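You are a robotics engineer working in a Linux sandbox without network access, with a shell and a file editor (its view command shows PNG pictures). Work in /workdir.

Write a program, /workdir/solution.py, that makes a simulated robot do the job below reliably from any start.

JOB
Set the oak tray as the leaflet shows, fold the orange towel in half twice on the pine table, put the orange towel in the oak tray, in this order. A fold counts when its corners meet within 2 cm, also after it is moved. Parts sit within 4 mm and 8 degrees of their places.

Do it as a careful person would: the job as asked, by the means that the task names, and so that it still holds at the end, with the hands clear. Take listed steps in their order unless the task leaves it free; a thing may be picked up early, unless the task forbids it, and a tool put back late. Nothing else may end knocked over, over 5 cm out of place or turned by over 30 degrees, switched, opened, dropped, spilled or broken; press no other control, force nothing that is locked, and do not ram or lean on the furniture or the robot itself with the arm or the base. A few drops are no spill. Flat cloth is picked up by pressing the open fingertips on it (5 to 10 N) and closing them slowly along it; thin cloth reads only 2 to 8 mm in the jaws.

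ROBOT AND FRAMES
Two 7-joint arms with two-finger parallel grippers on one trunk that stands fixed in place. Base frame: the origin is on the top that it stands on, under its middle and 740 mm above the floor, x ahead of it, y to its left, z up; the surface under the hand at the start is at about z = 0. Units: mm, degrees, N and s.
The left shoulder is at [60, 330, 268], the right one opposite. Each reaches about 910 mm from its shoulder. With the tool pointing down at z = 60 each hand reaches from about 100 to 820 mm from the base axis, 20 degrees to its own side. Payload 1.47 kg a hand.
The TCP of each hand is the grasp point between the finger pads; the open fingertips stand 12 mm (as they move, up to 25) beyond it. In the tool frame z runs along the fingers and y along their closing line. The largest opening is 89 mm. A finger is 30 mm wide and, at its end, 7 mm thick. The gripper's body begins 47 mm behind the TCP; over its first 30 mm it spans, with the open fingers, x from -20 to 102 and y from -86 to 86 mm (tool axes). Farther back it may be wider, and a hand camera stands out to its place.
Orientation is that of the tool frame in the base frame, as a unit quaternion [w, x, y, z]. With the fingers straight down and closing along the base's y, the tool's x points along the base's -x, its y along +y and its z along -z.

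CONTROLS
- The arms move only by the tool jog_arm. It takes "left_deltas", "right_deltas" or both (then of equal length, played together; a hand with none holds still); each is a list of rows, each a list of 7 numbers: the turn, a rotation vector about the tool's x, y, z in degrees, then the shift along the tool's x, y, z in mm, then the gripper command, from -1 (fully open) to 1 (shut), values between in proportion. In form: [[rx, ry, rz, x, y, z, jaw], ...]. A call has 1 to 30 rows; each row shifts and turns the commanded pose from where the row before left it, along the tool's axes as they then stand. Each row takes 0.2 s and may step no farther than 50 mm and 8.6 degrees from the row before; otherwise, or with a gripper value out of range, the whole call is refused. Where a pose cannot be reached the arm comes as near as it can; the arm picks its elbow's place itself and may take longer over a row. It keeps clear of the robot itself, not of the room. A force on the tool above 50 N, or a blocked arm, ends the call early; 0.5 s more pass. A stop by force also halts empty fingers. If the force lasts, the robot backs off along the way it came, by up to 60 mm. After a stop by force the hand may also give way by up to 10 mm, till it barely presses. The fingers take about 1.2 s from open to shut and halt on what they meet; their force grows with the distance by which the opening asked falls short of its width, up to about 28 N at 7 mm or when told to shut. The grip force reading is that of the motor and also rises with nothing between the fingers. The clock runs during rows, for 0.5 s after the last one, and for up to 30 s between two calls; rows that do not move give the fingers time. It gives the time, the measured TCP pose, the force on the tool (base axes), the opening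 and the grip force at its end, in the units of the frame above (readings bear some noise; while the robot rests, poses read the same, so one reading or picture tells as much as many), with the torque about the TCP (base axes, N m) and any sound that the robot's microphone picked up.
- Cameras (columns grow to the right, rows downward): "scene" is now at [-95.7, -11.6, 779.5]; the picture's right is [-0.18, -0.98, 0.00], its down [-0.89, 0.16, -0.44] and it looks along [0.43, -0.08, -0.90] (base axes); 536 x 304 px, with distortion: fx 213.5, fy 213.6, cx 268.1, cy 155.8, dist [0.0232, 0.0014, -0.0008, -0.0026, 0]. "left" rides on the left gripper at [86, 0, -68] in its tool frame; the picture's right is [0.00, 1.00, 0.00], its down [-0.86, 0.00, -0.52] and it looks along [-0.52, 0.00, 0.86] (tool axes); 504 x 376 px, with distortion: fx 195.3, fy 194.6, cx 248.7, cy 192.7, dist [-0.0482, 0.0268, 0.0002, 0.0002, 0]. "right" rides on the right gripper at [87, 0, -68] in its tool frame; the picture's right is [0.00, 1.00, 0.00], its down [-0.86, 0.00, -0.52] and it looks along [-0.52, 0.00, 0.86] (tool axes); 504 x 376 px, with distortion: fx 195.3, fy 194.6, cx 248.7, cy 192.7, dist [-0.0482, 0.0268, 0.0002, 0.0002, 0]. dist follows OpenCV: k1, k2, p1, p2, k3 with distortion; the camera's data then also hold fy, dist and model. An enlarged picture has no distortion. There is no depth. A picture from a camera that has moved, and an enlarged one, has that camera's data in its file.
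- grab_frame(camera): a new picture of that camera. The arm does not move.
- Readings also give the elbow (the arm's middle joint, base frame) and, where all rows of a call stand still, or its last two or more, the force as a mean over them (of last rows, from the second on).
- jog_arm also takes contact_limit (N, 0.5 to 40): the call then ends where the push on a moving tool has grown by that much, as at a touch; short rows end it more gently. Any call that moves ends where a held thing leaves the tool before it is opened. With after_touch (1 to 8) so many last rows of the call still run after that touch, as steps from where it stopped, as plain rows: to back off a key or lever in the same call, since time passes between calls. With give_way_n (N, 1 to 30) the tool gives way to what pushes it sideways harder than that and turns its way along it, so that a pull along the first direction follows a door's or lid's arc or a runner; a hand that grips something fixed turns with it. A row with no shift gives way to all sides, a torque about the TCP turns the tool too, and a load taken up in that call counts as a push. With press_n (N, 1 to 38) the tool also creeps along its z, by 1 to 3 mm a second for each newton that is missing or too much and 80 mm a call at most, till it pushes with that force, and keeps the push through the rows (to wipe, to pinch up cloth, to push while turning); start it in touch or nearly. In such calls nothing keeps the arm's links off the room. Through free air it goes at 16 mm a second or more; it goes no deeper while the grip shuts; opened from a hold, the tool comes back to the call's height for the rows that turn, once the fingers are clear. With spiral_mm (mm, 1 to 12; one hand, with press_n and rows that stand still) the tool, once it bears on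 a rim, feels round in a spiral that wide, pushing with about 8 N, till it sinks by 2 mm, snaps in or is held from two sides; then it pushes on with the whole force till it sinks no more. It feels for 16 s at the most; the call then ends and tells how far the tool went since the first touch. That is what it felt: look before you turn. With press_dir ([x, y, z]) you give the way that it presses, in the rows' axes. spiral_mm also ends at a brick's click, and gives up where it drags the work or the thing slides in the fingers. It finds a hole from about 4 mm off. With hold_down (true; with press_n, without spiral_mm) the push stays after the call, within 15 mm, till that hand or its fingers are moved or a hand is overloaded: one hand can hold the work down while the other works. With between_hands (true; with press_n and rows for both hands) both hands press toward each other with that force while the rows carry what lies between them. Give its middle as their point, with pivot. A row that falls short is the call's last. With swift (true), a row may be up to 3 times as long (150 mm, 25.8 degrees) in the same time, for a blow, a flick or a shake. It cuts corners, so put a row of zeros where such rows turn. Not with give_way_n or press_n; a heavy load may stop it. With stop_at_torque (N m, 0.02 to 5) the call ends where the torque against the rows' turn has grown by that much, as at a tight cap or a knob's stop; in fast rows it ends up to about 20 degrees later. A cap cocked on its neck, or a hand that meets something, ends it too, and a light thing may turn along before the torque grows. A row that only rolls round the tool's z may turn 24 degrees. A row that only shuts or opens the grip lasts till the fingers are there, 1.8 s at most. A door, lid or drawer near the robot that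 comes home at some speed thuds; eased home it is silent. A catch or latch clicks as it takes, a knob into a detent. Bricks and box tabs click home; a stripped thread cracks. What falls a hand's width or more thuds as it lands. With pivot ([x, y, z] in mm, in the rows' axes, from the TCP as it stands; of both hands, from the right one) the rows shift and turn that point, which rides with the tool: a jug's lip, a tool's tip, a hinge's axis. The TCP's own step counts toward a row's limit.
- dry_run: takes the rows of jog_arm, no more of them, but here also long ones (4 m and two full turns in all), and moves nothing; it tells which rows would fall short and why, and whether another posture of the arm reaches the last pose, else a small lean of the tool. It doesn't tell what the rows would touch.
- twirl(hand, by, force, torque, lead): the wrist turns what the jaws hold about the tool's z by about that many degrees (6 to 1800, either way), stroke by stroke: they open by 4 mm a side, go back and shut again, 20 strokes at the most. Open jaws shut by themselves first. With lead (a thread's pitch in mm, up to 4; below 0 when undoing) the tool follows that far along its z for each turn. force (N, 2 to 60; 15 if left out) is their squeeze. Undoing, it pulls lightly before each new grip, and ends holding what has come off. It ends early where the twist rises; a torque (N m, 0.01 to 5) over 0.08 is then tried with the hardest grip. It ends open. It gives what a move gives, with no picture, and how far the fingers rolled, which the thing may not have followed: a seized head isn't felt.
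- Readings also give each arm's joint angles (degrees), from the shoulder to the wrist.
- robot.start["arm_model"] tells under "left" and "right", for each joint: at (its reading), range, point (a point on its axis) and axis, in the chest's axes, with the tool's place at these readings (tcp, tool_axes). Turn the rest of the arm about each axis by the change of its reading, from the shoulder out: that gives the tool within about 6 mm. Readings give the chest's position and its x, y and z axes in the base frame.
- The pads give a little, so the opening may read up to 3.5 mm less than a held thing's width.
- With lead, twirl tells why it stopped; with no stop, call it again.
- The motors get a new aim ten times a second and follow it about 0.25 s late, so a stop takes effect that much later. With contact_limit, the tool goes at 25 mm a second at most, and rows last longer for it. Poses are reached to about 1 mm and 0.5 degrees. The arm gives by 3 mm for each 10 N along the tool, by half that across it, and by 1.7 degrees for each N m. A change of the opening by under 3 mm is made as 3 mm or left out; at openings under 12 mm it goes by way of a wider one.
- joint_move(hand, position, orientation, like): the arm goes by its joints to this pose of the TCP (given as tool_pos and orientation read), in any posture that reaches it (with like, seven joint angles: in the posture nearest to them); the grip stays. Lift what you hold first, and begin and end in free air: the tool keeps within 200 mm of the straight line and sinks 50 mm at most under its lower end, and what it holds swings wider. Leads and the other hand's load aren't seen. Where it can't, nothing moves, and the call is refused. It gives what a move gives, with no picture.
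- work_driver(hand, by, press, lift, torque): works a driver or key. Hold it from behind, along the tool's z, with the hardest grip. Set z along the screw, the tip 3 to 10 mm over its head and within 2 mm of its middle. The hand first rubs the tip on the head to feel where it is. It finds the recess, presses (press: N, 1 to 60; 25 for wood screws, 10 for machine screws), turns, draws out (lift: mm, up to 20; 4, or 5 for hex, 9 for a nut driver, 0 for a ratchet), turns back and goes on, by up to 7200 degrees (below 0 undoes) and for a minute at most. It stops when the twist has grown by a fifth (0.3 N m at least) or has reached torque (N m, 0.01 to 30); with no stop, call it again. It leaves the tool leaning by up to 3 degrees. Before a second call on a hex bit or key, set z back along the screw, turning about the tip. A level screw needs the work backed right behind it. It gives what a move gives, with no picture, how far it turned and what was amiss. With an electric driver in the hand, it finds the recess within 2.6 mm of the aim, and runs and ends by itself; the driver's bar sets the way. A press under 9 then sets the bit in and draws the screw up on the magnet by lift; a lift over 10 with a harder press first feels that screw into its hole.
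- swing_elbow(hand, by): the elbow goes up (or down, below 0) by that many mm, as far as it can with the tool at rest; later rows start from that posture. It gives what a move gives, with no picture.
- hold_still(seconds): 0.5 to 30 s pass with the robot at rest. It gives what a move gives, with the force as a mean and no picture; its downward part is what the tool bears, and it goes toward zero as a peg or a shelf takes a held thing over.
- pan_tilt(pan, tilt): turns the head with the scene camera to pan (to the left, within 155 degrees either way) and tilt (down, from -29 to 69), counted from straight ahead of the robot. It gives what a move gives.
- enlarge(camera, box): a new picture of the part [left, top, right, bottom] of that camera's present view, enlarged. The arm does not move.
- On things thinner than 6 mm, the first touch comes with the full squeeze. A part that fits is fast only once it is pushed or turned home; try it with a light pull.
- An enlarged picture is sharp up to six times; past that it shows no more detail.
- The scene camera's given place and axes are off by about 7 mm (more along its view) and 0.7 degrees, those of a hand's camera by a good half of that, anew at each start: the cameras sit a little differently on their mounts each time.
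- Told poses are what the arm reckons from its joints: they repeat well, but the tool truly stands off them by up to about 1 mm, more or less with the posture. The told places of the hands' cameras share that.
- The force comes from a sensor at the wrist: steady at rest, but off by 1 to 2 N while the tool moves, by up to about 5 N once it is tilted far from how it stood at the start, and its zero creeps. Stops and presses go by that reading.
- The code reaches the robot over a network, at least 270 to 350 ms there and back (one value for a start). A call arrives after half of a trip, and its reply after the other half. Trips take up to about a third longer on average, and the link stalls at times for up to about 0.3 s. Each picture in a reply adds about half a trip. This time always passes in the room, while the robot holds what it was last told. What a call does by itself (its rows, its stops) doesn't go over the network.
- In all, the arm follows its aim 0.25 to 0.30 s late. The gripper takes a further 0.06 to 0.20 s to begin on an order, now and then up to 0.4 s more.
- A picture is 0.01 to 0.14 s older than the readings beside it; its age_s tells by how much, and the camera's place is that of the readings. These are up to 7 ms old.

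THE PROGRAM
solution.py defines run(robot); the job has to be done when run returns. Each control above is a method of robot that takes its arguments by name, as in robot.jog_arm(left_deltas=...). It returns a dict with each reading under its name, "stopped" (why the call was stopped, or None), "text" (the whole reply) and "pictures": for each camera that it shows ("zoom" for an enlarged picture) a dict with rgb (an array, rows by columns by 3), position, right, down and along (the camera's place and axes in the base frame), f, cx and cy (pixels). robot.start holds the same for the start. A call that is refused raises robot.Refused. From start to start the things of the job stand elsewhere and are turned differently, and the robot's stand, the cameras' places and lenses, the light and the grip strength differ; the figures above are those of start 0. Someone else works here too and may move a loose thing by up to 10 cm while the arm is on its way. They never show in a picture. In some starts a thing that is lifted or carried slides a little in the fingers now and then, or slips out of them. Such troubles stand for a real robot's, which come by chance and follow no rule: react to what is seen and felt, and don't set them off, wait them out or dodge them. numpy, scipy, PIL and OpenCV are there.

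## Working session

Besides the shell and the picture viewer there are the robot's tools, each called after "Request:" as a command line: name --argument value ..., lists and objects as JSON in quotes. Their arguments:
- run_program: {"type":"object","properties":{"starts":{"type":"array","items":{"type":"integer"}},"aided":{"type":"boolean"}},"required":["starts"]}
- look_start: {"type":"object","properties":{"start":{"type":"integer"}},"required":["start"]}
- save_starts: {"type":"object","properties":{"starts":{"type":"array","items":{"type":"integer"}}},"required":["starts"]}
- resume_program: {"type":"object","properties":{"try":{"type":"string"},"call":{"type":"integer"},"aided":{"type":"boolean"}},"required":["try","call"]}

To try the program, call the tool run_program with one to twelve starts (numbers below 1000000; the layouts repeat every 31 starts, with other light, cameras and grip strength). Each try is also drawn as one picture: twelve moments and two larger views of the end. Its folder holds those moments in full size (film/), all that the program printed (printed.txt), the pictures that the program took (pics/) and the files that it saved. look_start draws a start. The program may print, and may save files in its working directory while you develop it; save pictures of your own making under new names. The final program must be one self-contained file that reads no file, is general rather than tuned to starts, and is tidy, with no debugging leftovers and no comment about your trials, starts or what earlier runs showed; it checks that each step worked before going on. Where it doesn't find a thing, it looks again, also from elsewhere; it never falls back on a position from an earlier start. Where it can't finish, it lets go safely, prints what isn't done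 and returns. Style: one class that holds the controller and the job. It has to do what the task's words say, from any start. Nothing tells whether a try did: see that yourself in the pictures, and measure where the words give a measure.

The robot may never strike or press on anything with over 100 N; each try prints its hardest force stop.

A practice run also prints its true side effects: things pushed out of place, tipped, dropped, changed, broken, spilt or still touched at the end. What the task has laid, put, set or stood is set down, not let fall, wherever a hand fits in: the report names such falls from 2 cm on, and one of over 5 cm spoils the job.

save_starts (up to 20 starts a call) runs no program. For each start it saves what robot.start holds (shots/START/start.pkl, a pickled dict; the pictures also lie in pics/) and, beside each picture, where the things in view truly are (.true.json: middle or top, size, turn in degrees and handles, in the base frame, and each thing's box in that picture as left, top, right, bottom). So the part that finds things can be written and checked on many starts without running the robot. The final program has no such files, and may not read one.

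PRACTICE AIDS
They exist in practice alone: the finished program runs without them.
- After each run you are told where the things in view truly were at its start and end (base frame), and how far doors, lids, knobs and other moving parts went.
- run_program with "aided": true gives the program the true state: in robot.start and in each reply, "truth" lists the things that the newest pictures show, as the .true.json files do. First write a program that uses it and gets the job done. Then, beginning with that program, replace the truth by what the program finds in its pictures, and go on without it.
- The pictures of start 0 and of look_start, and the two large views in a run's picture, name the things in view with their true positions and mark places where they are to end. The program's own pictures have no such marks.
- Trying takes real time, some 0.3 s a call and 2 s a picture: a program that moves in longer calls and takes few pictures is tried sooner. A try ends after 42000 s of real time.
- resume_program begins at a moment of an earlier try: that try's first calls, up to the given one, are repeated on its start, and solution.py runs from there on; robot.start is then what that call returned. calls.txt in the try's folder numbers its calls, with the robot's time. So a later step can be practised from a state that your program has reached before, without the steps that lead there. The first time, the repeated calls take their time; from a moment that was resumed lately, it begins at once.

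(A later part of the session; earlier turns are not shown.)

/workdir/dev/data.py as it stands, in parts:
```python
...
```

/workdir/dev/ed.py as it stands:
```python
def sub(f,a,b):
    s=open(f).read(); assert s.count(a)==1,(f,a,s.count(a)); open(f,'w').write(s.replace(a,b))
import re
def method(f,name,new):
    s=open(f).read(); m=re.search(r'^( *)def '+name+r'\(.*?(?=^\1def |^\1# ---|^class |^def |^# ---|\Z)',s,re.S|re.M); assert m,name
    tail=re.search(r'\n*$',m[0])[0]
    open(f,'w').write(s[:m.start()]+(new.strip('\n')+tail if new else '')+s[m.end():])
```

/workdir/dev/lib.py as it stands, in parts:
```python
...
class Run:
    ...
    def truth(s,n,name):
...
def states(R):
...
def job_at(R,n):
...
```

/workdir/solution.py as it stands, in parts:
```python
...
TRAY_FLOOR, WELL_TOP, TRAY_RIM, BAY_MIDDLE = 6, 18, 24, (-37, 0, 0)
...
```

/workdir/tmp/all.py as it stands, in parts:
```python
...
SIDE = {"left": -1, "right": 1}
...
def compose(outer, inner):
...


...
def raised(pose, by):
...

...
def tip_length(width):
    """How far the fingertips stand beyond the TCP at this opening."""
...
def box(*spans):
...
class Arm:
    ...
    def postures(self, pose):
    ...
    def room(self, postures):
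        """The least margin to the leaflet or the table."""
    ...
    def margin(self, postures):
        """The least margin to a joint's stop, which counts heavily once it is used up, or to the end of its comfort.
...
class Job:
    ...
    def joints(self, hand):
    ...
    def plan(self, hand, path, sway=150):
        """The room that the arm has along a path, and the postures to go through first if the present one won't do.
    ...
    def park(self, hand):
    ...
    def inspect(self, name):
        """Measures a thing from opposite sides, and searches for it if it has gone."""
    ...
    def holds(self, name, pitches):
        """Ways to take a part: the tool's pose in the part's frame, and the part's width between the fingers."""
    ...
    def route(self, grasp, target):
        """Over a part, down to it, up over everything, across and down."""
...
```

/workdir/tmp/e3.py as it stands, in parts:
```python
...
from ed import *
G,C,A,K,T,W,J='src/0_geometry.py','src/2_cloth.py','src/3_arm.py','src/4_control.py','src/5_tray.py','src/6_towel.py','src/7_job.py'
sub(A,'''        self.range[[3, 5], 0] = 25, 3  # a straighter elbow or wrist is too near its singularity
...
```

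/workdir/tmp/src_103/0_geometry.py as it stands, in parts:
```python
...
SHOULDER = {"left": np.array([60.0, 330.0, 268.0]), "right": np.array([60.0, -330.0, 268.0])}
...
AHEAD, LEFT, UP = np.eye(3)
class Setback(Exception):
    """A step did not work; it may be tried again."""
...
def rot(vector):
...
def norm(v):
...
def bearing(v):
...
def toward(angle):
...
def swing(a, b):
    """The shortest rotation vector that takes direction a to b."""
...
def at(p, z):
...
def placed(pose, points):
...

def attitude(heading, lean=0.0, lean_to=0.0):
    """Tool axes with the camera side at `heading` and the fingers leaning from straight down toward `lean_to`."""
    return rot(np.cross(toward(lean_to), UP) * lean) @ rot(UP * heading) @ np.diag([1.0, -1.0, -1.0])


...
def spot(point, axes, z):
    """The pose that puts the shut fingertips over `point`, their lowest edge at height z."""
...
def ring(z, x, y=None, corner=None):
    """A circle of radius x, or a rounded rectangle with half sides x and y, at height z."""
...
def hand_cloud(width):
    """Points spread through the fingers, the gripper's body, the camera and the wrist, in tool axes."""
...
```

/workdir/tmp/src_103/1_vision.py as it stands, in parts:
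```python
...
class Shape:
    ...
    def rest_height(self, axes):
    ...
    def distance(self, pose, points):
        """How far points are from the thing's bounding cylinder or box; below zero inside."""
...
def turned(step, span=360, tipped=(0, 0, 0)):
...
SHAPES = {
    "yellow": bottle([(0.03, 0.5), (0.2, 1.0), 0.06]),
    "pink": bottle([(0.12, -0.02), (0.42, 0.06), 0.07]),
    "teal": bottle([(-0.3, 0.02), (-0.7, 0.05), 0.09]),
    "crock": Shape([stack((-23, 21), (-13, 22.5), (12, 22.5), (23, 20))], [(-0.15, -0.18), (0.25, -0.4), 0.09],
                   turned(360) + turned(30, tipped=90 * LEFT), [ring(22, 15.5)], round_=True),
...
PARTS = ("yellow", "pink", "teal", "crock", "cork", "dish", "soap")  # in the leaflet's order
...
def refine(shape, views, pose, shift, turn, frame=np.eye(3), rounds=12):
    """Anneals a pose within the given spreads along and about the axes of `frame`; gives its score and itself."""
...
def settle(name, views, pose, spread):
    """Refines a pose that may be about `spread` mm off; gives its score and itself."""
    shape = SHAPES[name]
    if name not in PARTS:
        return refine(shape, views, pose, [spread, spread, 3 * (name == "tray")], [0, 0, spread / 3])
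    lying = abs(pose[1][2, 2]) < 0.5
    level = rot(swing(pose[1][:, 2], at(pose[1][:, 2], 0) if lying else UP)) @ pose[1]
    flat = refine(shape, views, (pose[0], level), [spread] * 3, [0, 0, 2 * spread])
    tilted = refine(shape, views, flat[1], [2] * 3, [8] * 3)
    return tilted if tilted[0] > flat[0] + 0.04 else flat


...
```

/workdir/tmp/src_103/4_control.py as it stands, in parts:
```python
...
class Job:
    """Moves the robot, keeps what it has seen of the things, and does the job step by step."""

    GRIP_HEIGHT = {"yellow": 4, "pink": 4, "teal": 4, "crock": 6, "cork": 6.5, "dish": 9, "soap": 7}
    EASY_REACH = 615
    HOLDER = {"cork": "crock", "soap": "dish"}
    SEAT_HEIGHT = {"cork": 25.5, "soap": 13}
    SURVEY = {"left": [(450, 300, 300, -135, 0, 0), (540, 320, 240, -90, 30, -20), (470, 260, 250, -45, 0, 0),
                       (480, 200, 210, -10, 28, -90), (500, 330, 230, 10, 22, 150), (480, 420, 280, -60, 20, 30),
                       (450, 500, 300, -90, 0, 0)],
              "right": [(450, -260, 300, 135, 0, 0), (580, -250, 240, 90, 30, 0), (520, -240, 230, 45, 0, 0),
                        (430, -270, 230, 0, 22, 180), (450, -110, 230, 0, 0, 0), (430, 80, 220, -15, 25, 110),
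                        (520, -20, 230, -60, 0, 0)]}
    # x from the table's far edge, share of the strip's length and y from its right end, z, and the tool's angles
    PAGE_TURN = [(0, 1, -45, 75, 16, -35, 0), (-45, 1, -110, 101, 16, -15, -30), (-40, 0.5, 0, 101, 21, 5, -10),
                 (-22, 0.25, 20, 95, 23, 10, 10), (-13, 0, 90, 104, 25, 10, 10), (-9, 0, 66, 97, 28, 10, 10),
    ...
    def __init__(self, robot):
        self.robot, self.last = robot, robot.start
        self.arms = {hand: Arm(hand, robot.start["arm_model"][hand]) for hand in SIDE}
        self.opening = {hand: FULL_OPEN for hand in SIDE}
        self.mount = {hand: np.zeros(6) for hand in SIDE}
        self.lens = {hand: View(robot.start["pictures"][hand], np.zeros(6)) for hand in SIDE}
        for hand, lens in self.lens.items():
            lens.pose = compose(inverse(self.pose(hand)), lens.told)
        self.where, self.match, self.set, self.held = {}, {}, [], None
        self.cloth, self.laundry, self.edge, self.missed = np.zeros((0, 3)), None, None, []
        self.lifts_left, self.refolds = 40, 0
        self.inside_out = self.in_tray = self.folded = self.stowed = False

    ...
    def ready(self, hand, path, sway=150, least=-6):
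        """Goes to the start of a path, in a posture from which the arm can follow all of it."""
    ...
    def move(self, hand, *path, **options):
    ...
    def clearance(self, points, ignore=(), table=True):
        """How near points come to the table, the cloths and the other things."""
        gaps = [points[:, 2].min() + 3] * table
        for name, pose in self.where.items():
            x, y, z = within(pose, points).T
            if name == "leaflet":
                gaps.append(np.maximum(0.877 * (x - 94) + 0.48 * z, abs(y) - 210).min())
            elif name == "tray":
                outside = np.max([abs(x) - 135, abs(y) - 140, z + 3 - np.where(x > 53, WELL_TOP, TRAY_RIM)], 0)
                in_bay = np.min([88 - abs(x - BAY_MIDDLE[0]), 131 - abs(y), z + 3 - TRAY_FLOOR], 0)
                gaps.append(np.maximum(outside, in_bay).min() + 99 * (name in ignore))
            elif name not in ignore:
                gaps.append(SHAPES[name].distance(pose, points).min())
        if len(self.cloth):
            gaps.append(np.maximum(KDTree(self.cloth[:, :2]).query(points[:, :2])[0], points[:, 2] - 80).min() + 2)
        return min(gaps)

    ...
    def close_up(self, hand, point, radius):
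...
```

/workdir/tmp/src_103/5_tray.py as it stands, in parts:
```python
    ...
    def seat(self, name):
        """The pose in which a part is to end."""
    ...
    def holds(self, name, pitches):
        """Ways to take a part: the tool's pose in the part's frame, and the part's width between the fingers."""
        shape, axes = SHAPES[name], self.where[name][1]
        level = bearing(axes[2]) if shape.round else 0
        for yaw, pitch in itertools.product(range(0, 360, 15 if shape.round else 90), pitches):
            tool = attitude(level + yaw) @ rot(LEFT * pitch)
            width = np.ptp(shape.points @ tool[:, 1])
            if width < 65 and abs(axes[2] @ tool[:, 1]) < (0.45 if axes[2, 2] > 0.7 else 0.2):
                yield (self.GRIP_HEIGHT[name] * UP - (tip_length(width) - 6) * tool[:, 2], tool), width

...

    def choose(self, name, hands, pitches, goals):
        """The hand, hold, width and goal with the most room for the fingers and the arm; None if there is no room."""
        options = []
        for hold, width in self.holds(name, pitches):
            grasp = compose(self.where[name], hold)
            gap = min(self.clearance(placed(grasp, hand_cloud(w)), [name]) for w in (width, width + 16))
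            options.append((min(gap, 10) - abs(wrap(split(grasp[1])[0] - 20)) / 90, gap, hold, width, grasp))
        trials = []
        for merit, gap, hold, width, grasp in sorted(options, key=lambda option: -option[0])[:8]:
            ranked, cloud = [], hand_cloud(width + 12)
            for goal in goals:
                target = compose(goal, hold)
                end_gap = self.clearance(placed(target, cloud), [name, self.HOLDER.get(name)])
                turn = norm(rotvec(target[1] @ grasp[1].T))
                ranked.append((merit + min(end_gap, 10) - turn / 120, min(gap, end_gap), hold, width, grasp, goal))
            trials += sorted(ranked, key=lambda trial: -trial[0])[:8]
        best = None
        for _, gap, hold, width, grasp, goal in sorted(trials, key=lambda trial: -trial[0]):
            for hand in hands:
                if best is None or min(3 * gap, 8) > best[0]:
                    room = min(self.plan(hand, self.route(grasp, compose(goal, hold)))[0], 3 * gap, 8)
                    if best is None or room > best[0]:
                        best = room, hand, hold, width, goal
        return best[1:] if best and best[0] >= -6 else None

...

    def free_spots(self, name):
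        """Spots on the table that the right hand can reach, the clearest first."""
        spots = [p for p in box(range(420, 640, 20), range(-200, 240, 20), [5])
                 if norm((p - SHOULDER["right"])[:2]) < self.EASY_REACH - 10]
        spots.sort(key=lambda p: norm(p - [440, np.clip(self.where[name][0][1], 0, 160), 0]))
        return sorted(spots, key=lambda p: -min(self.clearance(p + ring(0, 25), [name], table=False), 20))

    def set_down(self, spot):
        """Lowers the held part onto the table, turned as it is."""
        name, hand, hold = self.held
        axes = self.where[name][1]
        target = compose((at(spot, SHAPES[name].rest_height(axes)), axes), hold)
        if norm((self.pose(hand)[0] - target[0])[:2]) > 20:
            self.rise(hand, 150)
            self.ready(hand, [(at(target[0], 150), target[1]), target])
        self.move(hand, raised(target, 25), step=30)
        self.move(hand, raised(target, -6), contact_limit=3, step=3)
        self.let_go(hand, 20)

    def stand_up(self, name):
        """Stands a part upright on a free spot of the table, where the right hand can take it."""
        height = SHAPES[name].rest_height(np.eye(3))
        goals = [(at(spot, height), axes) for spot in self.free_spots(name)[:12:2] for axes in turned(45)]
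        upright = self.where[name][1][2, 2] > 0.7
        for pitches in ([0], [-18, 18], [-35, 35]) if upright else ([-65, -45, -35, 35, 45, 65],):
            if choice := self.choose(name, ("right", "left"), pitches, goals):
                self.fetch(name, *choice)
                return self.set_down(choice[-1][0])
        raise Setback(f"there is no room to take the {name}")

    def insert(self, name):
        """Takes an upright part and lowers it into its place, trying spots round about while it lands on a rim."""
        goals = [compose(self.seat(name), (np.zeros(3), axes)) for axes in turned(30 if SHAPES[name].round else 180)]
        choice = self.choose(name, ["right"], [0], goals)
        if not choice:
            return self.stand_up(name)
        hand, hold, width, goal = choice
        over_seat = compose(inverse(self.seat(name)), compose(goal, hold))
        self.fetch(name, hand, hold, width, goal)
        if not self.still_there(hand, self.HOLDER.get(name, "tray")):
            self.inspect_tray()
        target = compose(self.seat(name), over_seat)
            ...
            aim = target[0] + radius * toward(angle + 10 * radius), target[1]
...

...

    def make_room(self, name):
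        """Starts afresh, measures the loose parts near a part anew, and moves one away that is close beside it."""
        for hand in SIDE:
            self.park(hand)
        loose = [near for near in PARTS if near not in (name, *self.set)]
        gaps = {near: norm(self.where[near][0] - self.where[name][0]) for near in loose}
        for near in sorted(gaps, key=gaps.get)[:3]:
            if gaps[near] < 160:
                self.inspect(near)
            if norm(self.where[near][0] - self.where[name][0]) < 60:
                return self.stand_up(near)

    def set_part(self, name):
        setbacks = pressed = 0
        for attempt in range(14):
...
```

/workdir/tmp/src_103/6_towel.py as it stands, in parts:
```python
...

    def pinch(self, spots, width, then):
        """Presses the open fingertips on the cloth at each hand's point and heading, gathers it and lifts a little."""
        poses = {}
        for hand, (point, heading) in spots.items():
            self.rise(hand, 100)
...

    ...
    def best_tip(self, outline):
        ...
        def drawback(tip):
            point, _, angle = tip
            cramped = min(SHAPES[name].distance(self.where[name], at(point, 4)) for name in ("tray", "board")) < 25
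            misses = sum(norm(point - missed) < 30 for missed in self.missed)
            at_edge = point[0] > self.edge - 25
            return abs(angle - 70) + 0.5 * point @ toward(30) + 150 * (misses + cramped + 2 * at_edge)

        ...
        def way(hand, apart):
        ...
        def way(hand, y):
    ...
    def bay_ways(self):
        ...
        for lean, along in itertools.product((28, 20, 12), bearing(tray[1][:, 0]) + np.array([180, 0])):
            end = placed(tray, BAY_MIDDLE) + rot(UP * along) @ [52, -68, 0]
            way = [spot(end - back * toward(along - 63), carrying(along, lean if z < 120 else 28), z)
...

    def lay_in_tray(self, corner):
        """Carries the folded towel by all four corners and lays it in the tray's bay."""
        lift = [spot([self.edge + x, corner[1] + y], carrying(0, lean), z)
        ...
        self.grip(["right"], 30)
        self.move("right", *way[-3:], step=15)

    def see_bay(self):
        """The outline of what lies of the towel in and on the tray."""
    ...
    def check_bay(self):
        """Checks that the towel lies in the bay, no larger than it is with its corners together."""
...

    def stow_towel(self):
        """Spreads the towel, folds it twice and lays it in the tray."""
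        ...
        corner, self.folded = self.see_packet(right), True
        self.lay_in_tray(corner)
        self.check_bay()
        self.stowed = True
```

View /workdir/tmp/v.png

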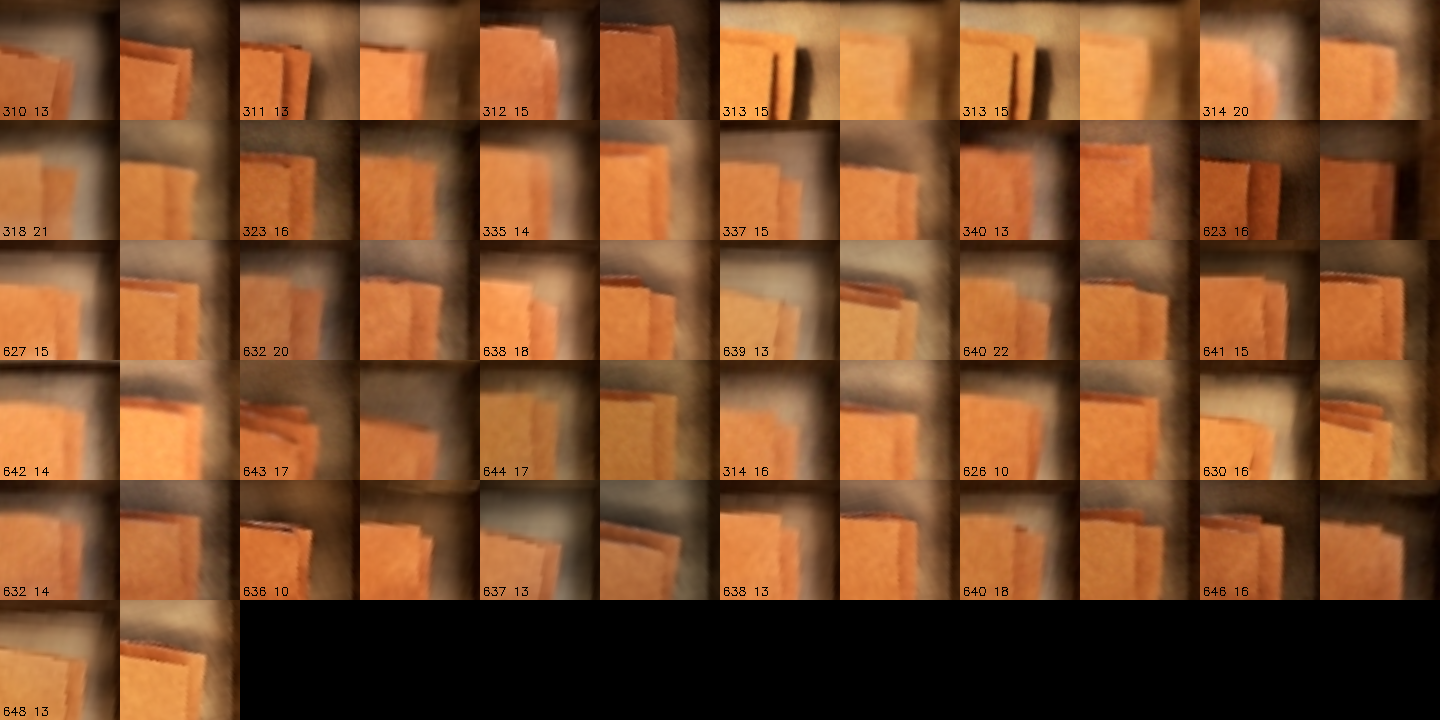

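```bash
cd /workdir; cat > tmp/e1.py <<'E'
exec(open('dev/ed.py').read())
sub('src/4_control.py','''        if len(self.cloth):
            gaps''','''        if len(self.cloth) and "towel" not in ignore:
            gaps''')
sub('src/6_towel.py','''    def pinch(self, spots, width, then):
        """Presses the open fingertips on the cloth at each hand's point and heading, gathers it and lifts a little."""
        poses = {}
''','''    def cramped(self, point, heading, width):
        """Whether fingers that pinch the cloth at this point would come down on something else."""
        cloud = placed(spot(point, attitude(heading), point[2]), hand_cloud(width))
        return self.clearance(cloud, ["towel", "leaflet"], table=False) < 4

    def pinch(self, spots, width, then):
        """Presses the open fingertips on the cloth at each hand's point and heading, gathers it and lifts a little."""
        if any(self.cramped(point, heading, width) for point, heading in spots.values()):
            raise Setback("there is no room to take the towel there")
        poses = {}
''')
sub('src/6_towel.py','''            point, _, angle = tip
            cramped = min(SHAPES[name].distance(self.where[name], at(point, 4)) for name in ("tray", "board")) < 25
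''','''            point, inward, angle = tip
''')
sub('src/6_towel.py','''            at_edge = point[0] > self.edge - 25
            return abs(angle - 70) + 0.5 * point @ toward(30) + 150 * (misses + cramped + 2 * at_edge)''','''            awkward = point[0] > self.edge - 25 or self.cramped(point, inward, 50)
            return abs(angle - 70) + 0.5 * point @ toward(30) + 150 * (misses + 2 * awkward)''')
method('src/5_tray.py','stand_up','''
    def stand_up(self, name):
        """Stands a part upright on a free spot of the table, where the right hand can take it.

        A part that lies where the hand has no room to tip it is only moved there.
        """
        axes, spots = self.where[name][1], self.free_spots(name)[:12:2]
        if axes[2, 2] > 0.7:
            ways = [(np.eye(3), pitches) for pitches in ([0], [-18, 18], [-35, 35])]
        else:
            ways = [(np.eye(3), [-65, -45, -35, 35, 45, 65]), (levelled(axes), [-110, -90, -70, 70, 90, 110])]
        for stance, pitches in ways:
            height = SHAPES[name].rest_height(stance)
            goals = [(at(spot, height), turn @ stance) for spot in spots for turn in turned(45)]
            if choice := self.choose(name, ("right", "left"), pitches, goals):
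                self.fetch(name, *choice)
                return self.set_down(choice[-1][0])
        raise Setback(f"there is no room to take the {name}")
''')
sub('src/1_vision.py','''    lying = abs(pose[1][2, 2]) < 0.5
    level = rot(swing(pose[1][:, 2], at(pose[1][:, 2], 0) if lying else UP)) @ pose[1]
    flat = refine(shape, views, (pose[0], level), [spread] * 3, [0, 0, 2 * spread])
''','''    flat = refine(shape, views, (pose[0], levelled(pose[1])), [spread] * 3, [0, 0, 2 * spread])
''')
sub('src/0_geometry.py','''def attitude(heading''','''def levelled(axes):
    """The nearest axes with which a part stands or lies on a level."""
    return rot(swing(axes[:, 2], at(axes[:, 2], 0) if abs(axes[2, 2]) < 0.7 else UP)) @ axes


def attitude(heading''')
E
python3 tmp/e1.py; cat > tmp/s6.py <<'E'
exec(open("dev/lib.py").read())
import copy,collections
rng=np.random.default_rng(int(sys.argv[1])); C=collections.Counter()
class Done(Exception): pass
def fetch(self,name,hand,hold,width,goal): raise Done(hand,goal)
Job.fetch=fetch
runs=sorted(glob.glob('runs/102*'))
t0=time.time()
while time.time()-t0<500:
    d=rng.choice(runs); R=Run(d); S=states(R); i=rng.choice([0,2,3,4,5,6,6]); name=PARTS[i]
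    n=[k for k in S if len(S[k]['set'])==i and S[k]['held'] and S[k]['held'][0]==name][0]-7
    j0=job_at(R,n); j0.held=None; sh=SHAPES[name]
    for _ in range(4):
        j=copy.copy(j0); j.where=dict(j0.where)
        while True:
            a,b=j0.where[name][0],j.seat(name)[0]; p=a+(b-a)*rng.random()**2+rng.normal(size=3)*30
            lying=name not in('cork','dish') and rng.random()<.6
            ax=rot(UP*rng.uniform(0,360))@rot(LEFT*90*lying); ok=False
            for z in (0,6,8):
                pose=(at(p,z+sh.rest_height(ax)),ax)
                under=j.clearance(at(p,z-3.5)[None]+ring(0,4),[name,'towel'],table=False)
                if j.clearance(placed(pose,sh.points),[name],table=False)>-0.6 and (z==0 or under<0): ok=True;break
            if ok: break
        j.where[name]=pose; steps=[]
        for k in range(5):
            try:
                if j.where[name][1][2,2]<.7 or norm((j.where[name][0]-SHOULDER['right'])[:2])>j.EASY_REACH: j.stand_up(name)
                else: j.insert(name)
            except Done as e:
                j.where[name]=e.args[1]
                if norm(e.args[1][0]-j.seat(name)[0])<1: steps.append('in'); break
                steps.append('up' if e.args[1][1][2,2]>.7 else 'mv')
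            except Setback: steps.append('DEAD'); break
        C[(name if i>2 else 'bottle',bool(lying),' '.join(steps))]+=1
        if steps[-1]!='in':
            near=sorted((round(SHAPES[k].distance(q,placed(pose,sh.points)).min()),k) for k,q in j.where.items() if k not in(name,'leaflet'))[:2]
            print(d[5:],n,name,pose[0],'lying',lying,round(bearing(ax[:,2] if lying else ax[:,0])),steps,near,flush=True)
for k in sorted(C): print(k,C[k])
E
(python3 tmp/s6.py 1 > tmp/o1.txt 2>&1 & python3 tmp/s6.py 2 > tmp/o2.txt 2>&1; wait); cat tmp/o1.txt tmp/o2.txt | cut -c1-150
```

```text
102_start637 234 soap [ 357.8 -115.    25. ] lying True 172 ['mv', 'mv', 'mv', 'mv', 'mv'] [(0, 'board'), (57, 'tray')]
102_start314 47 yellow [385.3  45.3  22.4] lying True 155 ['mv', 'mv', 'mv', 'mv', 'mv'] [(0, 'board'), (21, 'teal')]
102_start314 210 dish [ 383.2 -214.5   12. ] lying False -47 ['DEAD'] [(0, 'board'), (10, 'tray')]
102_start632 293 soap [357.5 -28.1  25. ] lying True -158 ['mv', 'mv', 'mv', 'mv', 'mv'] [(0, 'board'), (57, 'tray')]
102_start646 234 soap [ 388.9 -251.3   25. ] lying True 157 ['mv', 'mv', 'mv', 'mv', 'mv'] [(0, 'board'), (19, 'tray')]
102_start646 234 soap [ 384.7 -226.4   25. ] lying True -152 ['mv', 'mv', 'mv', 'mv', 'mv'] [(0, 'board'), (23, 'tray')]
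102_start646 234 soap [ 342.7 -223.5   25. ] lying True -174 ['mv', 'mv', 'mv', 'mv', 'mv'] [(0, 'board'), (73, 'tray')]
102_start638 209 dish [ 356.9 -206.8   20. ] lying False -54 ['DEAD'] [(0, 'board'), (0, 'soap')]
102_start632 293 soap [322.1 -79.8  25. ] lying True -121 ['mv', 'mv', 'mv', 'mv', 'mv'] [(0, 'board'), (84, 'tray')]
('bottle', False, 'in') 16
('bottle', True, 'mv mv mv mv mv') 1
('bottle', True, 'mv up in') 3
('bottle', True, 'up in') 8
('cork', False, 'in') 24
('crock', False, 'in') 2
('crock', True, 'mv up in') 1
('crock', True, 'up in') 1
('dish', False, 'DEAD') 2
('dish', False, 'in') 9
('dish', False, 'up in') 1
('soap', False, 'in') 10
('soap', True, 'mv mv mv mv mv') 6
('soap', True, 'mv up in') 5
('soap', True, 'up in') 15
102_start648 234 soap [ 402.9 -136.4   17. ] lying True 162 ['mv', 'mv', 'mv', 'mv', 'mv'] [(8, 'board'), (11, 'tray')]
102_start646 209 dish [ 402.8 -367.    12. ] lying False 21 ['DEAD'] [(-1, 'tray'), (0, 'board')]
102_start630 258 soap [ 508.9 -189.9   23. ] lying True 170 ['DEAD'] [(-12, 'tray'), (31, 'teal')]
102_start630 258 soap [ 369.6 -215.3   25. ] lying True -164 ['mv', 'mv', 'mv', 'mv', 'mv'] [(0, 'board'), (26, 'tray')]
102_start630 258 soap [ 480.8 -217.9   23. ] lying True -4 ['mv', 'mv', 'mv', 'mv', 'mv'] [(-12, 'tray'), (59, 'pink')]
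102_start638 233 soap [ 383.4 -175.3   25. ] lying True -54 ['mv', 'mv', 'mv', 'mv', 'mv'] [(0, 'board'), (7, 'tray')]
102_start638 233 soap [ 485.9 -125.8   23. ] lying True -174 ['DEAD'] [(-12, 'tray'), (31, 'pink')]
102_start637 208 dish [ 401.2 -224.2   12. ] lying False 173 ['DEAD'] [(0, 'board'), (0, 'tray')]
102_start648 47 yellow [417.3  94.8  14.4] lying True -157 ['mv', 'mv', 'mv', 'mv', 'mv'] [(3, 'board'), (39, 'teal')]
102_start632 139 teal [471.4  23.2  14.4] lying True -35 ['mv', 'mv', 'mv', 'mv', 'mv'] [(9, 'tray'), (39, 'pink')]
102_start636 234 soap [ 365.8 -244.    25. ] lying True 149 ['mv', 'mv', 'mv', 'mv', 'mv'] [(0, 'board'), (53, 'tray')]
102_start648 210 dish [ 364.2 -214.    12. ] lying False -62 ['DEAD'] [(0, 'board'), (12, 'soap')]
102_start314 210 dish [ 386.9 -175.    12. ] lying False 143 ['DEAD'] [(0, 'board'), (3, 'soap')]
('bottle', False, 'in') 20
('bottle', True, 'mv mv mv mv mv') 2
('bottle', True, 'mv up in') 5
('bottle', True, 'up in') 5
('cork', False, 'in') 23
('cork', False, 'up in') 1
('crock', False, 'in') 3
('crock', True, 'mv up in') 1
('crock', True, 'up in') 4
('dish', False, 'DEAD') 4
('dish', False, 'in') 20
('soap', False, 'in') 11
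('soap', False, 'up in') 1
('soap', True, 'DEAD') 2
('soap', True, 'mv mv mv mv mv') 5
('soap', True, 'mv up in') 4
('soap', True, 'up in') 17
```

```bash
cd /workdir; cat > tmp/s7.py <<'E'
exec(open("dev/lib.py").read())
import copy
class Done(Exception): pass
def fetch(self,name,hand,hold,width,goal): raise Done(hand,goal,hold)
Job.fetch=fetch
name=sys.argv[1]; i=PARTS.index(name)
for d in ('102_start637','102_start314','102_start646','102_start632'):
    R=Run(d); S=states(R)
    n=[k for k in S if len(S[k]['set'])==i and S[k]['held'] and S[k]['held'][0]==name][0]-7
    j=job_at(R,n); j.held=None; sh=SHAPES[name]
    p=j.free_spots(name)[0]; out=''
    for a in range(-180,180,20):
        ax=rot(UP*a)@rot(LEFT*90); j.where[name]=(at(p,sh.rest_height(ax)),ax)
        goals=[(at(s,sh.rest_height(np.eye(3))),t) for s in j.free_spots(name)[:12:2] for t in turned(45)]
        c=j.choose(name,('right','left'),[-65,-45,-35,35,45,65],goals)
        out+=f' {a}:'+(c[0][0] if c else '-')
    print(d,name,p,out,flush=True)
E
(timeout 550 python3 tmp/s7.py soap > tmp/o1.txt 2>&1 & timeout 550 python3 tmp/s7.py yellow > tmp/o2.txt 2>&1; wait); cat tmp/o1.txt tmp/o2.txt | cut -c1-190
```

```text
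102_start637 soap [440.  60.   5.]  -180:- -160:- -140:- -120:- -100:- -80:r -60:- -40:- -20:- 0:- 20:l 40:l 60:l 80:l 100:l 120:l 140:r 160:-
102_start314 soap [440.  20.   5.]  -180:- -160:- -140:l -120:- -100:- -80:- -60:- -40:- -20:- 0:- 20:l 40:l 60:l 80:l 100:l 120:l 140:r 160:-
102_start646 soap [440.   0.   5.]  -180:- -160:- -140:r -120:l -100:r -80:r -60:r -40:r -20:r 0:- 20:l 40:l 60:l 80:l 100:l 120:r 140:r 160:-
102_start632 soap [440.  40.   5.]  -180:- -160:- -140:l -120:- -100:r -80:- -60:- -40:- -20:- 0:- 20:l 40:l 60:l 80:l 100:l 120:l 140:l 160:-
102_start637 yellow [500.  60.   5.]  -180:r -160:r -140:- -120:r -100:r -80:r -60:r -40:r -20:r 0:r 20:l 40:l 60:l 80:l 100:l 120:- 140:r 160:r
102_start314 yellow [440.  60.   5.]  -180:- -160:- -140:l -120:l -100:l -80:r -60:r -40:r -20:r 0:l 20:l 40:l 60:l 80:- 100:- 120:- 140:- 160:-
102_start646 yellow [440.   0.   5.]  -180:- -160:- -140:- -120:- -100:r -80:l -60:l -40:l -20:l 0:l 20:l 40:l 60:l 80:l 100:l 120:l 140:- 160:-
102_start632 yellow [520.  40.   5.]  -180:l -160:r -140:l -120:l -100:l -80:l -60:l -40:r -20:r 0:l 20:l 40:l 60:l 80:l 100:l 120:r 140:r 160:r
```

```bash
cd /workdir; cat > tmp/e2.py <<'E'
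exec(open('dev/ed.py').read())
method('src/5_tray.py','stand_up','''
    def stand_up(self, name):
        """Stands a part upright on a free spot of the table, where the right hand can take it.

        A part that lies where no hand has room to tip it is only moved there, its top toward the left hand.
        """
        axes, spots = levelled(self.where[name][1]), self.free_spots(name)[:12:2]
        if axes[2, 2] > 0.7:
            ways = [(turned(45), pitches) for pitches in ([0], [-18, 18], [-35, 35])]
        else:
            handy = [rot(UP * (way - bearing(axes[:, 2]))) @ axes for way in (25, 40, 55)]
            ways = [(turned(45), [-65, -45, -35, 35, 45, 65]), (handy, [-110, -90, -70, 70, 90, 110])]
        for stances, pitches in ways:
            goals = [(at(free, SHAPES[name].rest_height(stance)), stance) for free in spots for stance in stances]
            if choice := self.choose(name, ("right", "left"), pitches, goals):
                self.fetch(name, *choice)
                return self.set_down(choice[-1][0])
        raise Setback(f"there is no room to take the {name}")
''')
sub('src/5_tray.py','if width < 65 and','if width < 80 and')
method('src/5_tray.py','make_room','''
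    def make_room(self, name):
        """Starts afresh, measures the loose parts near a part anew, and moves one away that is close beside it."""
        def gap(near):
            return SHAPES[name].distance(self.where[name], placed(self.where[near], SHAPES[near].points)).min()

        for hand in SIDE:
            self.park(hand)
        for near in sorted(set(PARTS) - {name, *self.set}, key=gap)[:3]:
            if gap(near) < 120:
                self.inspect(near)
            if gap(near) < 30:
                return self.stand_up(near)
''')
E
python3 tmp/e2.py; sed -i 's/rng.choice(\[0,2,3,4,5,6,6\])/rng.choice([0,1,2,3,5,5,6])/; s/rng.random()<.6/rng.random()<.85/' tmp/s6.py; (python3 tmp/s6.py 1 > tmp/o1.txt 2>&1 & python3 tmp/s6.py 2 > tmp/o2.txt 2>&1; wait); cat tmp/o1.txt tmp/o2.txt | cut -c1-150
```

```text
102_start646 76 pink [362.4 -18.6  22.4] lying True -118 ['DEAD'] [(0, 'board'), (3, 'teal')]
102_start646 76 pink [293.8 109.2  14.4] lying True 93 ['DEAD'] [(3, 'board'), (76, 'teal')]
102_start637 140 crock [387.8  91.7  30.4] lying True -152 ['up', 'up', 'up', 'up', 'up'] [(0, 'board'), (69, 'tray')]
102_start637 140 crock [417.5 120.4  22.4] lying True -9 ['up', 'up', 'up', 'up', 'up'] [(6, 'board'), (87, 'tray')]
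102_start626 104 pink [444.    4.6  14.4] lying True 59 ['DEAD'] [(3, 'tray'), (7, 'cork')]
102_start630 46 yellow [446.7 -51.4  14.4] lying True 9 ['DEAD'] [(3, 'tray'), (27, 'board')]
102_start637 47 yellow [386.3  19.1  22.4] lying True -47 ['DEAD'] [(0, 'board'), (8, 'cork')]
102_start637 47 yellow [420.6  67.5  14.4] lying True -88 ['DEAD'] [(2, 'crock'), (19, 'board')]
102_start630 46 yellow [360.   38.1  22.4] lying True 121 ['DEAD'] [(0, 'board'), (5, 'teal')]
('bottle', False, 'in') 9
('bottle', True, 'DEAD') 7
('bottle', True, 'mv up in') 8
('bottle', True, 'up in') 24
('crock', False, 'in') 8
('crock', True, 'mv up in') 4
('crock', True, 'up in') 10
('crock', True, 'up up up up up') 2
('dish', False, 'in') 41
('dish', False, 'up in') 3
('soap', False, 'in') 4
('soap', True, 'mv up in') 5
('soap', True, 'up in') 3
102_start646 76 pink [364.2  23.7  22.4] lying True 139 ['DEAD'] [(0, 'board'), (19, 'teal')]
102_start636 47 yellow [ 438.6 -100.7   14.4] lying True 18 ['DEAD'] [(15, 'tray'), (19, 'board')]
102_start636 47 yellow [419.  -55.5  14.4] lying True 67 ['mv', 'mv', 'mv', 'mv', 'mv'] [(11, 'board'), (12, 'teal')]
102_start637 109 teal [373.6 -64.3  22.4] lying True 155 ['DEAD'] [(0, 'board'), (2, 'cork')]
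102_start637 109 teal [447.5 -92.8  20.4] lying True -17 ['DEAD'] [(-12, 'tray'), (24, 'board')]
102_start637 109 teal [372.3 -32.6  22.4] lying True -127 ['DEAD'] [(0, 'board'), (4, 'cork')]
102_start637 47 yellow [381.4   2.7  22.4] lying True -1 ['DEAD'] [(0, 'board'), (7, 'cork')]
102_start637 47 yellow [374.6   8.9  22.4] lying True 159 ['DEAD'] [(0, 'board'), (8, 'cork')]
102_start632 79 pink [435.5 141.2  14.4] lying True -9 ['DEAD'] [(11, 'board'), (11, 'cork')]
102_start632 79 pink [492.1  41.6  14.4] lying True -114 ['DEAD'] [(0, 'teal'), (19, 'tray')]
('bottle', False, 'in') 9
('bottle', False, 'up in') 1
('bottle', True, 'DEAD') 9
('bottle', True, 'mv mv mv mv mv') 1
('bottle', True, 'mv up in') 6
('bottle', True, 'up in') 26
('crock', False, 'in') 2
('crock', True, 'up in') 10
('dish', False, 'in') 39
('dish', False, 'up in') 1
('soap', False, 'in') 4
('soap', True, 'mv up in') 11
('soap', True, 'up in') 5
```

```bash
cd /workdir; cat > tmp/s8.py <<'E'
exec(open("dev/lib.py").read())
class Done(Exception): pass
def fetch(self,name,hand,hold,width,goal): raise Done(hand,goal,hold)
Job.fetch=fetch
def case(d,n,name,p,a):
    j=job_at(Run(d),n); j.held=None; j.where[name]=(np.array(p),rot(UP*a)@rot(LEFT*90)); print('==',d,name,'tray',j.where['tray'][0],'leaflet',j.where['leaflet'][0],'cloth y',j.cloth[:,1].min(),[s[:2].astype(int).tolist() for s in j.free_spots(name)[:12:2]])
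    for k in range(3):
        try:
            if j.where[name][1][2,2]<.7: j.stand_up(name)
            else: j.insert(name)
        except Done as e: j.where[name]=e.args[1]; print(e.args[0],e.args[1][0],e.args[1][1][:,2])
        except Setback: break
    up=j.where[name][1][2,2]>.7
    for hold,w in list(j.holds(name,[0] if up else [-110,-90,-65,-45,-35,35,45,65,90,110]))[::3 if up else 1]:
        g=compose(j.where[name],hold)
        if g[1][2,2]>0: continue
        gap=min(j.clearance(placed(g,hand_cloud(x)),[name]) for x in (w,w+16))
        print('  ',g[1][:,2],g[1][:,0],'gap',round(gap,1),[round(j.plan(h,j.route(g,g))[0]) for h in SIDE])
case('102_start637',140,'crock',[387.8,91.7,30.4],-152)
case('102_start636',47,'yellow',[438.6,-100.7,14.4],18)
case('102_start636',47,'yellow',[419,-55.5,14.4],67)
E
python3 tmp/s8.py
```

```text
== 102_start637 crock tray [ 570.3 -121.9    0. ] leaflet [164.   31.2   0. ] cloth y 146 [[440, 100], [460, 100], [440, 120], [460, 120], [480, 100], [440, 140]]
right [440. 120.  23.] [0. 0. 1.]
left [440. 120.  23.] [0. 0. 1.]
left [440. 120.  23.] [0. 0. 1.]
   [ 0.  0. -1.] [0.7 0.7 0. ] gap 15.4 [29, -9]
   [ 0.  0. -1.] [-0.  1.  0.] gap 15.4 [29, -9]
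   [ 0.  0. -1.] [-0.7  0.7  0. ] gap 12.8 [11, -9]
   [ 0.  0. -1.] [-1.  0.  0.] gap 15.4 [18, -9]
   [ 0.  0. -1.] [-0.7 -0.7  0. ] gap 26.0 [32, -11]
   [ 0.  0. -1.] [ 0. -1.  0.] gap 23.9 [30, -9]
   [ 0.  0. -1.] [ 0.7 -0.7  0. ] gap 12.8 [29, -9]
   [ 0.  0. -1.] [ 1. -0.  0.] gap 15.4 [29, -9]
== 102_start636 yellow tray [ 582.2 -256.7    0. ] leaflet [164. -33.   0.] cloth y 61 [[460, -40], [480, -40], [440, -60], [460, -60], [500, 20], [500, -40]]
   [ 0.3  0.1 -0.9] [-0.9 -0.3 -0.3] gap -5.6 [19, 33]
   [ 0. -0. -1.] [-1.  -0.3  0. ] gap -4.2 [17, 39]
   [-0.4 -0.1 -0.9] [-0.9 -0.3  0.4] gap -3.3 [5, 16]
   [-0.7 -0.2 -0.7] [-0.7 -0.2  0.7] gap -3.5 [-13, -13]
   [-0.8 -0.3 -0.6] [-0.5 -0.2  0.8] gap -3.8 [-36, -40]
   [-0.8 -0.3 -0.6] [ 0.5  0.2 -0.8] gap -28.4 [-39, -40]
   [-0.7 -0.2 -0.7] [ 0.7  0.2 -0.7] gap -8.2 [-14, -11]
   [-0.4 -0.1 -0.9] [ 0.9  0.3 -0.4] gap -3.3 [6, 16]
   [ 0. -0. -1.] [1.  0.3 0. ] gap -4.2 [17, 17]
   [ 0.3  0.1 -0.9] [0.9 0.3 0.3] gap -4.3 [19, 19]
== 102_start636 yellow tray [ 582.2 -256.7    0. ] leaflet [164. -33.   0.] cloth y 61 [[460, -40], [480, -40], [440, -60], [460, -60], [500, 20], [500, -40]]
right [440.  -60.   14.4] [0.6 0.8 0. ]
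right [440.  -60.   14.4] [0.6 0.8 0. ]
right [440.  -60.   14.4] [0.6 0.8 0. ]
   [ 0.2  0.3 -0.9] [-0.5 -0.8 -0.3] gap -5.9 [18, 23]
   [ 0. -0. -1.] [-0.6 -0.8  0. ] gap 10.4 [22, 14]
   [-0.2 -0.3 -0.9] [-0.5 -0.7  0.4] gap -9.9 [19, 0]
   [-0.4 -0.6 -0.7] [-0.4 -0.6  0.7] gap -13.4 [12, -15]
   [-0.5 -0.7 -0.6] [-0.3 -0.5  0.8] gap -12.0 [18, -47]
   [-0.5 -0.7 -0.6] [ 0.3  0.5 -0.8] gap -28.3 [16, -263]
   [-0.4 -0.6 -0.7] [ 0.4  0.6 -0.7] gap -13.4 [13, -15]
   [-0.2 -0.3 -0.9] [ 0.5  0.7 -0.4] gap -9.9 [21, 4]
   [ 0. -0. -1.] [0.6 0.8 0. ] gap 7.1 [22, 14]
   [ 0.2  0.3 -0.9] [0.5 0.8 0.3] gap 8.4 [17, 11]
```

```bash
cd /workdir; cat > tmp/s9.py <<'E'
exec(open("dev/lib.py").read())
for d,n in (('102_start637',140),('102_start637',47),('102_start636',47)):
    j=job_at(Run(d),n); j.held=None; arm=j.arms['right']; print(d,n,j.pose('right')[0],j.joints('right'),arm.room(j.joints('right')),arm.margin(j.joints('right')))
    for x in (440,500):
        out=''
        for y in (0,60,100,140,180):
            if norm([x-60,y+330])>605: continue
            g=(np.array([x,y,45.]),attitude(45)); P=arm.postures((at(g[0],160),g[1]))
            out+=f' ({x},{y}): {arm.room(P).max():.0f}/{j.plan("right",j.route(g,g))[0]:.0f}'
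        print(out)
E
python3 tmp/s9.py
```

```text
102_start637 140 [423.5  75.2 159.6] [[166.5 -65.7 -88.  100.6 -65.8  87.2 117. ]] [97.6] [8.5]
 (440,0): 98/11 (440,60): 98/9 (440,100): 96/2 (440,140): 77/-9
 (500,0): 98/10 (500,60): 97/6
102_start637 47 [342.4  50.3 149.6] [[ 70.7   6.5 -17.7 123.2   2.6  50.7 -49.6]] [97.3] [29.5]
 (440,0): 98/12 (440,60): 98/7 (440,100): 96/3 (440,140): 77/0
 (500,0): 98/16 (500,60): 97/6
102_start636 47 [343.5 -49.7 149.8] [[ 74.5  -8.2 -29.4 138.5  -5.3  49.1 -47.7]] [38.6] [42.5]
 (440,0): 39/11 (440,60): 37/7 (440,100): 34/3 (440,140): 27/0
 (500,0): 38/14 (500,60): 35/6
```

```bash
cd /workdir; cat > tmp/e3.py <<'E'
exec(open('dev/ed.py').read())
T='src/5_tray.py'
method(T,'holds','''
    def holds(self, name, pitches, rolls=(0,)):
        """Ways to take a part: the tool's pose in the part's frame, and the part's width between the fingers."""
        shape, axes = SHAPES[name], self.where[name][1]
        level = bearing(axes[2]) if shape.round else 0
        for yaw, pitch, roll in itertools.product(range(0, 360, 15 if shape.round else 90), pitches, rolls):
            tool = attitude(level + yaw) @ rot(LEFT * pitch) @ rot(UP * roll)
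            width, height = np.ptp(shape.points @ tool[:, 1]), 0 if roll else self.GRIP_HEIGHT[name]
            if width < 80 and abs(axes[2] @ tool[:, 1]) < (0.45 if axes[2, 2] > 0.7 else 0.2):
                yield (height * UP - (tip_length(width) - 6) * tool[:, 2], tool), width
''')
sub(T,'def choose(self, name, hands, pitches, goals):','def choose(self, name, hands, holds, goals):')
sub(T,'for hold, width in self.holds(name, pitches):','for hold, width in holds:')
sub(T,'self.choose(name, ["right"], [0], goals)','self.choose(name, ["right"], self.holds(name, [0]), goals)')
method(T,'stand_up','''
    def stand_up(self, name):
        """Stands a part upright on a free spot of the table, where the right hand can take it.

        A part that lies where no hand has room to tip it is only moved there, its top toward the left hand.
        """
        axes, spots = levelled(self.where[name][1]), self.free_spots(name)[:12:2]
        if axes[2, 2] > 0.7:
            ways = [(turned(45), self.holds(name, pitches)) for pitches in ([0], [-18, 18], [-35, 35])]
        else:
            handy = [rot(UP * (way - bearing(axes[:, 2]))) @ axes for way in (25, 40, 55)]
            ways = [(turned(45), self.holds(name, [-65, -45, -35, 35, 45, 65])),
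                    (handy, self.holds(name, [-110, -90, -70, 70, 90, 110])),
                    (handy, self.holds(name, [90], [-90, 90]))]
        for stances, holds in ways:
            goals = [(at(free, SHAPES[name].rest_height(stance)), stance) for free in spots for stance in stances]
            if choice := self.choose(name, ("right", "left"), holds, goals):
                self.fetch(name, *choice)
                return self.set_down(choice[-1][0])
        raise Setback(f"there is no room to take the {name}")
''')
method(T,'free_spots','''
    def free_spots(self, name):
        """Spots on the table that the right hand can reach and that the part has not had yet, the clearest first."""
        spots = [p for p in box(range(420, 640, 20), range(-200, 240, 20), [5])
                 if norm((p - SHOULDER["right"])[:2]) < self.EASY_REACH - 10
                 and all(norm((p - used)[:2]) > 35 for used in self.used_spots[name][-3:])]
        spots.sort(key=lambda p: norm(p - [440, np.clip(self.where[name][0][1], 0, 160), 0]))
        return sorted(spots, key=lambda p: -min(self.clearance(p + ring(0, 25), [name], table=False), 20))
''')
sub(T,'''        self.move(hand, raised(target, -6), contact_limit=3, step=3)
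''','''        self.move(hand, raised(target, -6), contact_limit=3, step=3)
        self.used_spots[name].append(point)
''')
sub(T,'def set_down(self, spot):','def set_down(self, point):')
sub(T,'compose((at(spot, SHAPES','compose((at(point, SHAPES')
sub('src/4_control.py','''        self.cloth, self.laundry,''','''        self.used_spots = {name: [] for name in PARTS}
        self.cloth, self.laundry,''')
E
python3 tmp/e3.py; python3 - <<'E'
s=open('/workdir/tmp/s6.py').read()
s=s.replace("j.where=dict(j0.where)","j.where=dict(j0.where); j.used_spots={k:[] for k in PARTS}")
s=s.replace("j.where[name]=e.args[1]\n","j.where[name]=e.args[1]; j.used_spots[name].append(e.args[1][0])\n")
s=s.replace("[0,1,2,3,5,5,6]","[0,1,2,3,6]").replace("rng.random()<.85","rng.random()<1")
open('/workdir/tmp/s6.py','w').write(s)
E
(python3 tmp/s6.py 3 > tmp/o1.txt 2>&1 & python3 tmp/s6.py 4 > tmp/o2.txt 2>&1; wait); cat tmp/o1.txt tmp/o2.txt | cut -c1-150
```

```text
('bottle', True, 'mv up in') 13
('bottle', True, 'up in') 31
('crock', True, 'mv up in') 5
('crock', True, 'up in') 10
('crock', True, 'up up in') 1
('soap', True, 'mv up in') 3
('soap', True, 'up in') 5
102_start640 300 soap [ 455.6 -163.7   23. ] lying True 179 ['DEAD'] [(-12, 'tray'), (34, 'yellow')]
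('bottle', True, 'mv up in') 11
('bottle', True, 'up in') 17
('crock', True, 'mv up in') 4
('crock', True, 'mv up up in') 1
('crock', True, 'mv up up up in') 2
('crock', True, 'up in') 5
('soap', True, 'DEAD') 1
('soap', True, 'mv up in') 5
('soap', True, 'up in') 10
```

```bash
cd /workdir; cat > tmp/e4.py <<'E'
exec(open('dev/ed.py').read())
T='src/6_towel.py'
sub(T,'''        """Carries the folded towel by all four corners and lays it in the tray's bay."""''','''        """Carries the folded towel by all four corners and lays it in the tray's bay. Gives where it let them go."""''')
sub(T,'''        self.move("right", *way[-3:], step=15)
''','''        self.move("right", *way[-3:], step=15)
        return placed(way[-4], 25 * UP)
''')
sub(T,'''    def stow_towel(self):''','''    def check_corners(self, released):
        """Checks from straight above that the towel's four corners lie together in the bay."""
        axes = rot(UP * (bearing(released - placed(self.where["tray"], BAY_MIDDLE)) - bearing(self.RELEASE)))
        corner = at(released + axes @ [5, -35, 0], 25)
        poses = [(at(corner, 140) - 87 * toward(heading), attitude(heading)) for heading in (0, 45, -45, 90, -90)]
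        self.ready("right", [max(poses, key=lambda pose: min(self.plan("right", [pose])[0], 4))])
        self.close_up("right", corner, 50)

    def stow_towel(self):''')
sub(T,'''        self.lay_in_tray(corner)
        self.check_bay()
''','''        released = self.lay_in_tray(corner)
        self.check_bay()
        self.check_corners(released)
''')
sub(T,'rot(UP * along) @ [52, -68, 0]','rot(UP * along) @ self.RELEASE')
sub('src/4_control.py','''    SURVEY = {''','''    RELEASE = 52, -68, 0  # where the folded towel is let go, from the bay's middle
    SURVEY = {''')
E
python3 tmp/e4.py; cat src/[0-9]*.py > solution.py; python3 dev/chk.py; cat > tmp/s10.py <<'E'
exec(open("dev/lib.py").read())
import re
for d in sorted(glob.glob('runs/102*'))+['runs/088_start311','runs/088_start313','runs/095_start623']:
    R=Run(d); n=int([m[1] for l in open(d+'/say.txt') if (m:=re.match(r'#(\d+) \d+min RESULT end',l))][-1])
    n=max(k for k in states(R) if k<=n); j=job_at(R,n); corner=np.mean(R.truth(n,'orange towel')['own_corners'],0)
    print(d,corner,[round(j.plan('right',[(at(corner, 140) - 87 * toward(h), attitude(h))])[0]) for h in (0,45,-45,90,-90)])
E
python3 tmp/s10.py
```

```text
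undefined set()
attrs set()
unused {'__init__', 'run'}
runs/102_start314 [ 476.8 -268.8   17.5] [36, 34, 43, 31, 24]
runs/102_start626 [ 475.  -253.2   17. ] [36, 33, 40, 31, 21]
runs/102_start630 [ 451.2 -297.5   18.5] [30, 33, 36, 31, 27]
runs/102_start632 [ 468.5 -244.8   17.2] [35, 34, 40, 31, 20]
runs/102_start636 [ 485.  -351.5   18. ] [36, 36, 39, 33, 35]
runs/102_start637 [ 467.2 -210.8   17.8] [37, 34, 35, 31, 16]
runs/102_start638 [ 462.2 -243.    17.5] [34, 32, 39, 29, 19]
runs/102_start640 [ 460.8 -277.    17.8] [33, 30, 39, 28, 22]
runs/102_start646 [ 479.8 -383.8   17.5] [36, 38, 39, 36, 42]
runs/102_start648 [ 467.  -270.5   17.5] [34, 33, 41, 30, 23]
runs/088_start311 [ 666.  -297.    17.8] [45, 45, 43, 44, 26]
runs/088_start313 [ 690.2 -352.8   17.2] [27, 27, 27, 27, 26]
runs/095_start623 [ 693.5 -350.5   17.8] [27, 27, 27, 27, 26]
```

```bash
cd /workdir; cat > tmp/e5.py <<'E'
exec(open('dev/ed.py').read())
T='src/6_towel.py'
sub(T,'''        poses = [(at(corner, 140) - 87 * toward(heading), attitude(heading)) for heading in (0, 45, -45, 90, -90)]
        self.ready("right", [max(poses, key=lambda pose: min(self.plan("right", [pose])[0], 4))])
''','''        self.ready("right", [(at(corner, 140) - 87 * toward(-45), attitude(-45))])
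''')
E
python3 tmp/e5.py; cat src/[0-9]*.py > solution.py; python3 dev/chk.py; awk 'length>120' solution.py
```

```text
undefined set()
attrs set()
unused {'run', '__init__'}
```

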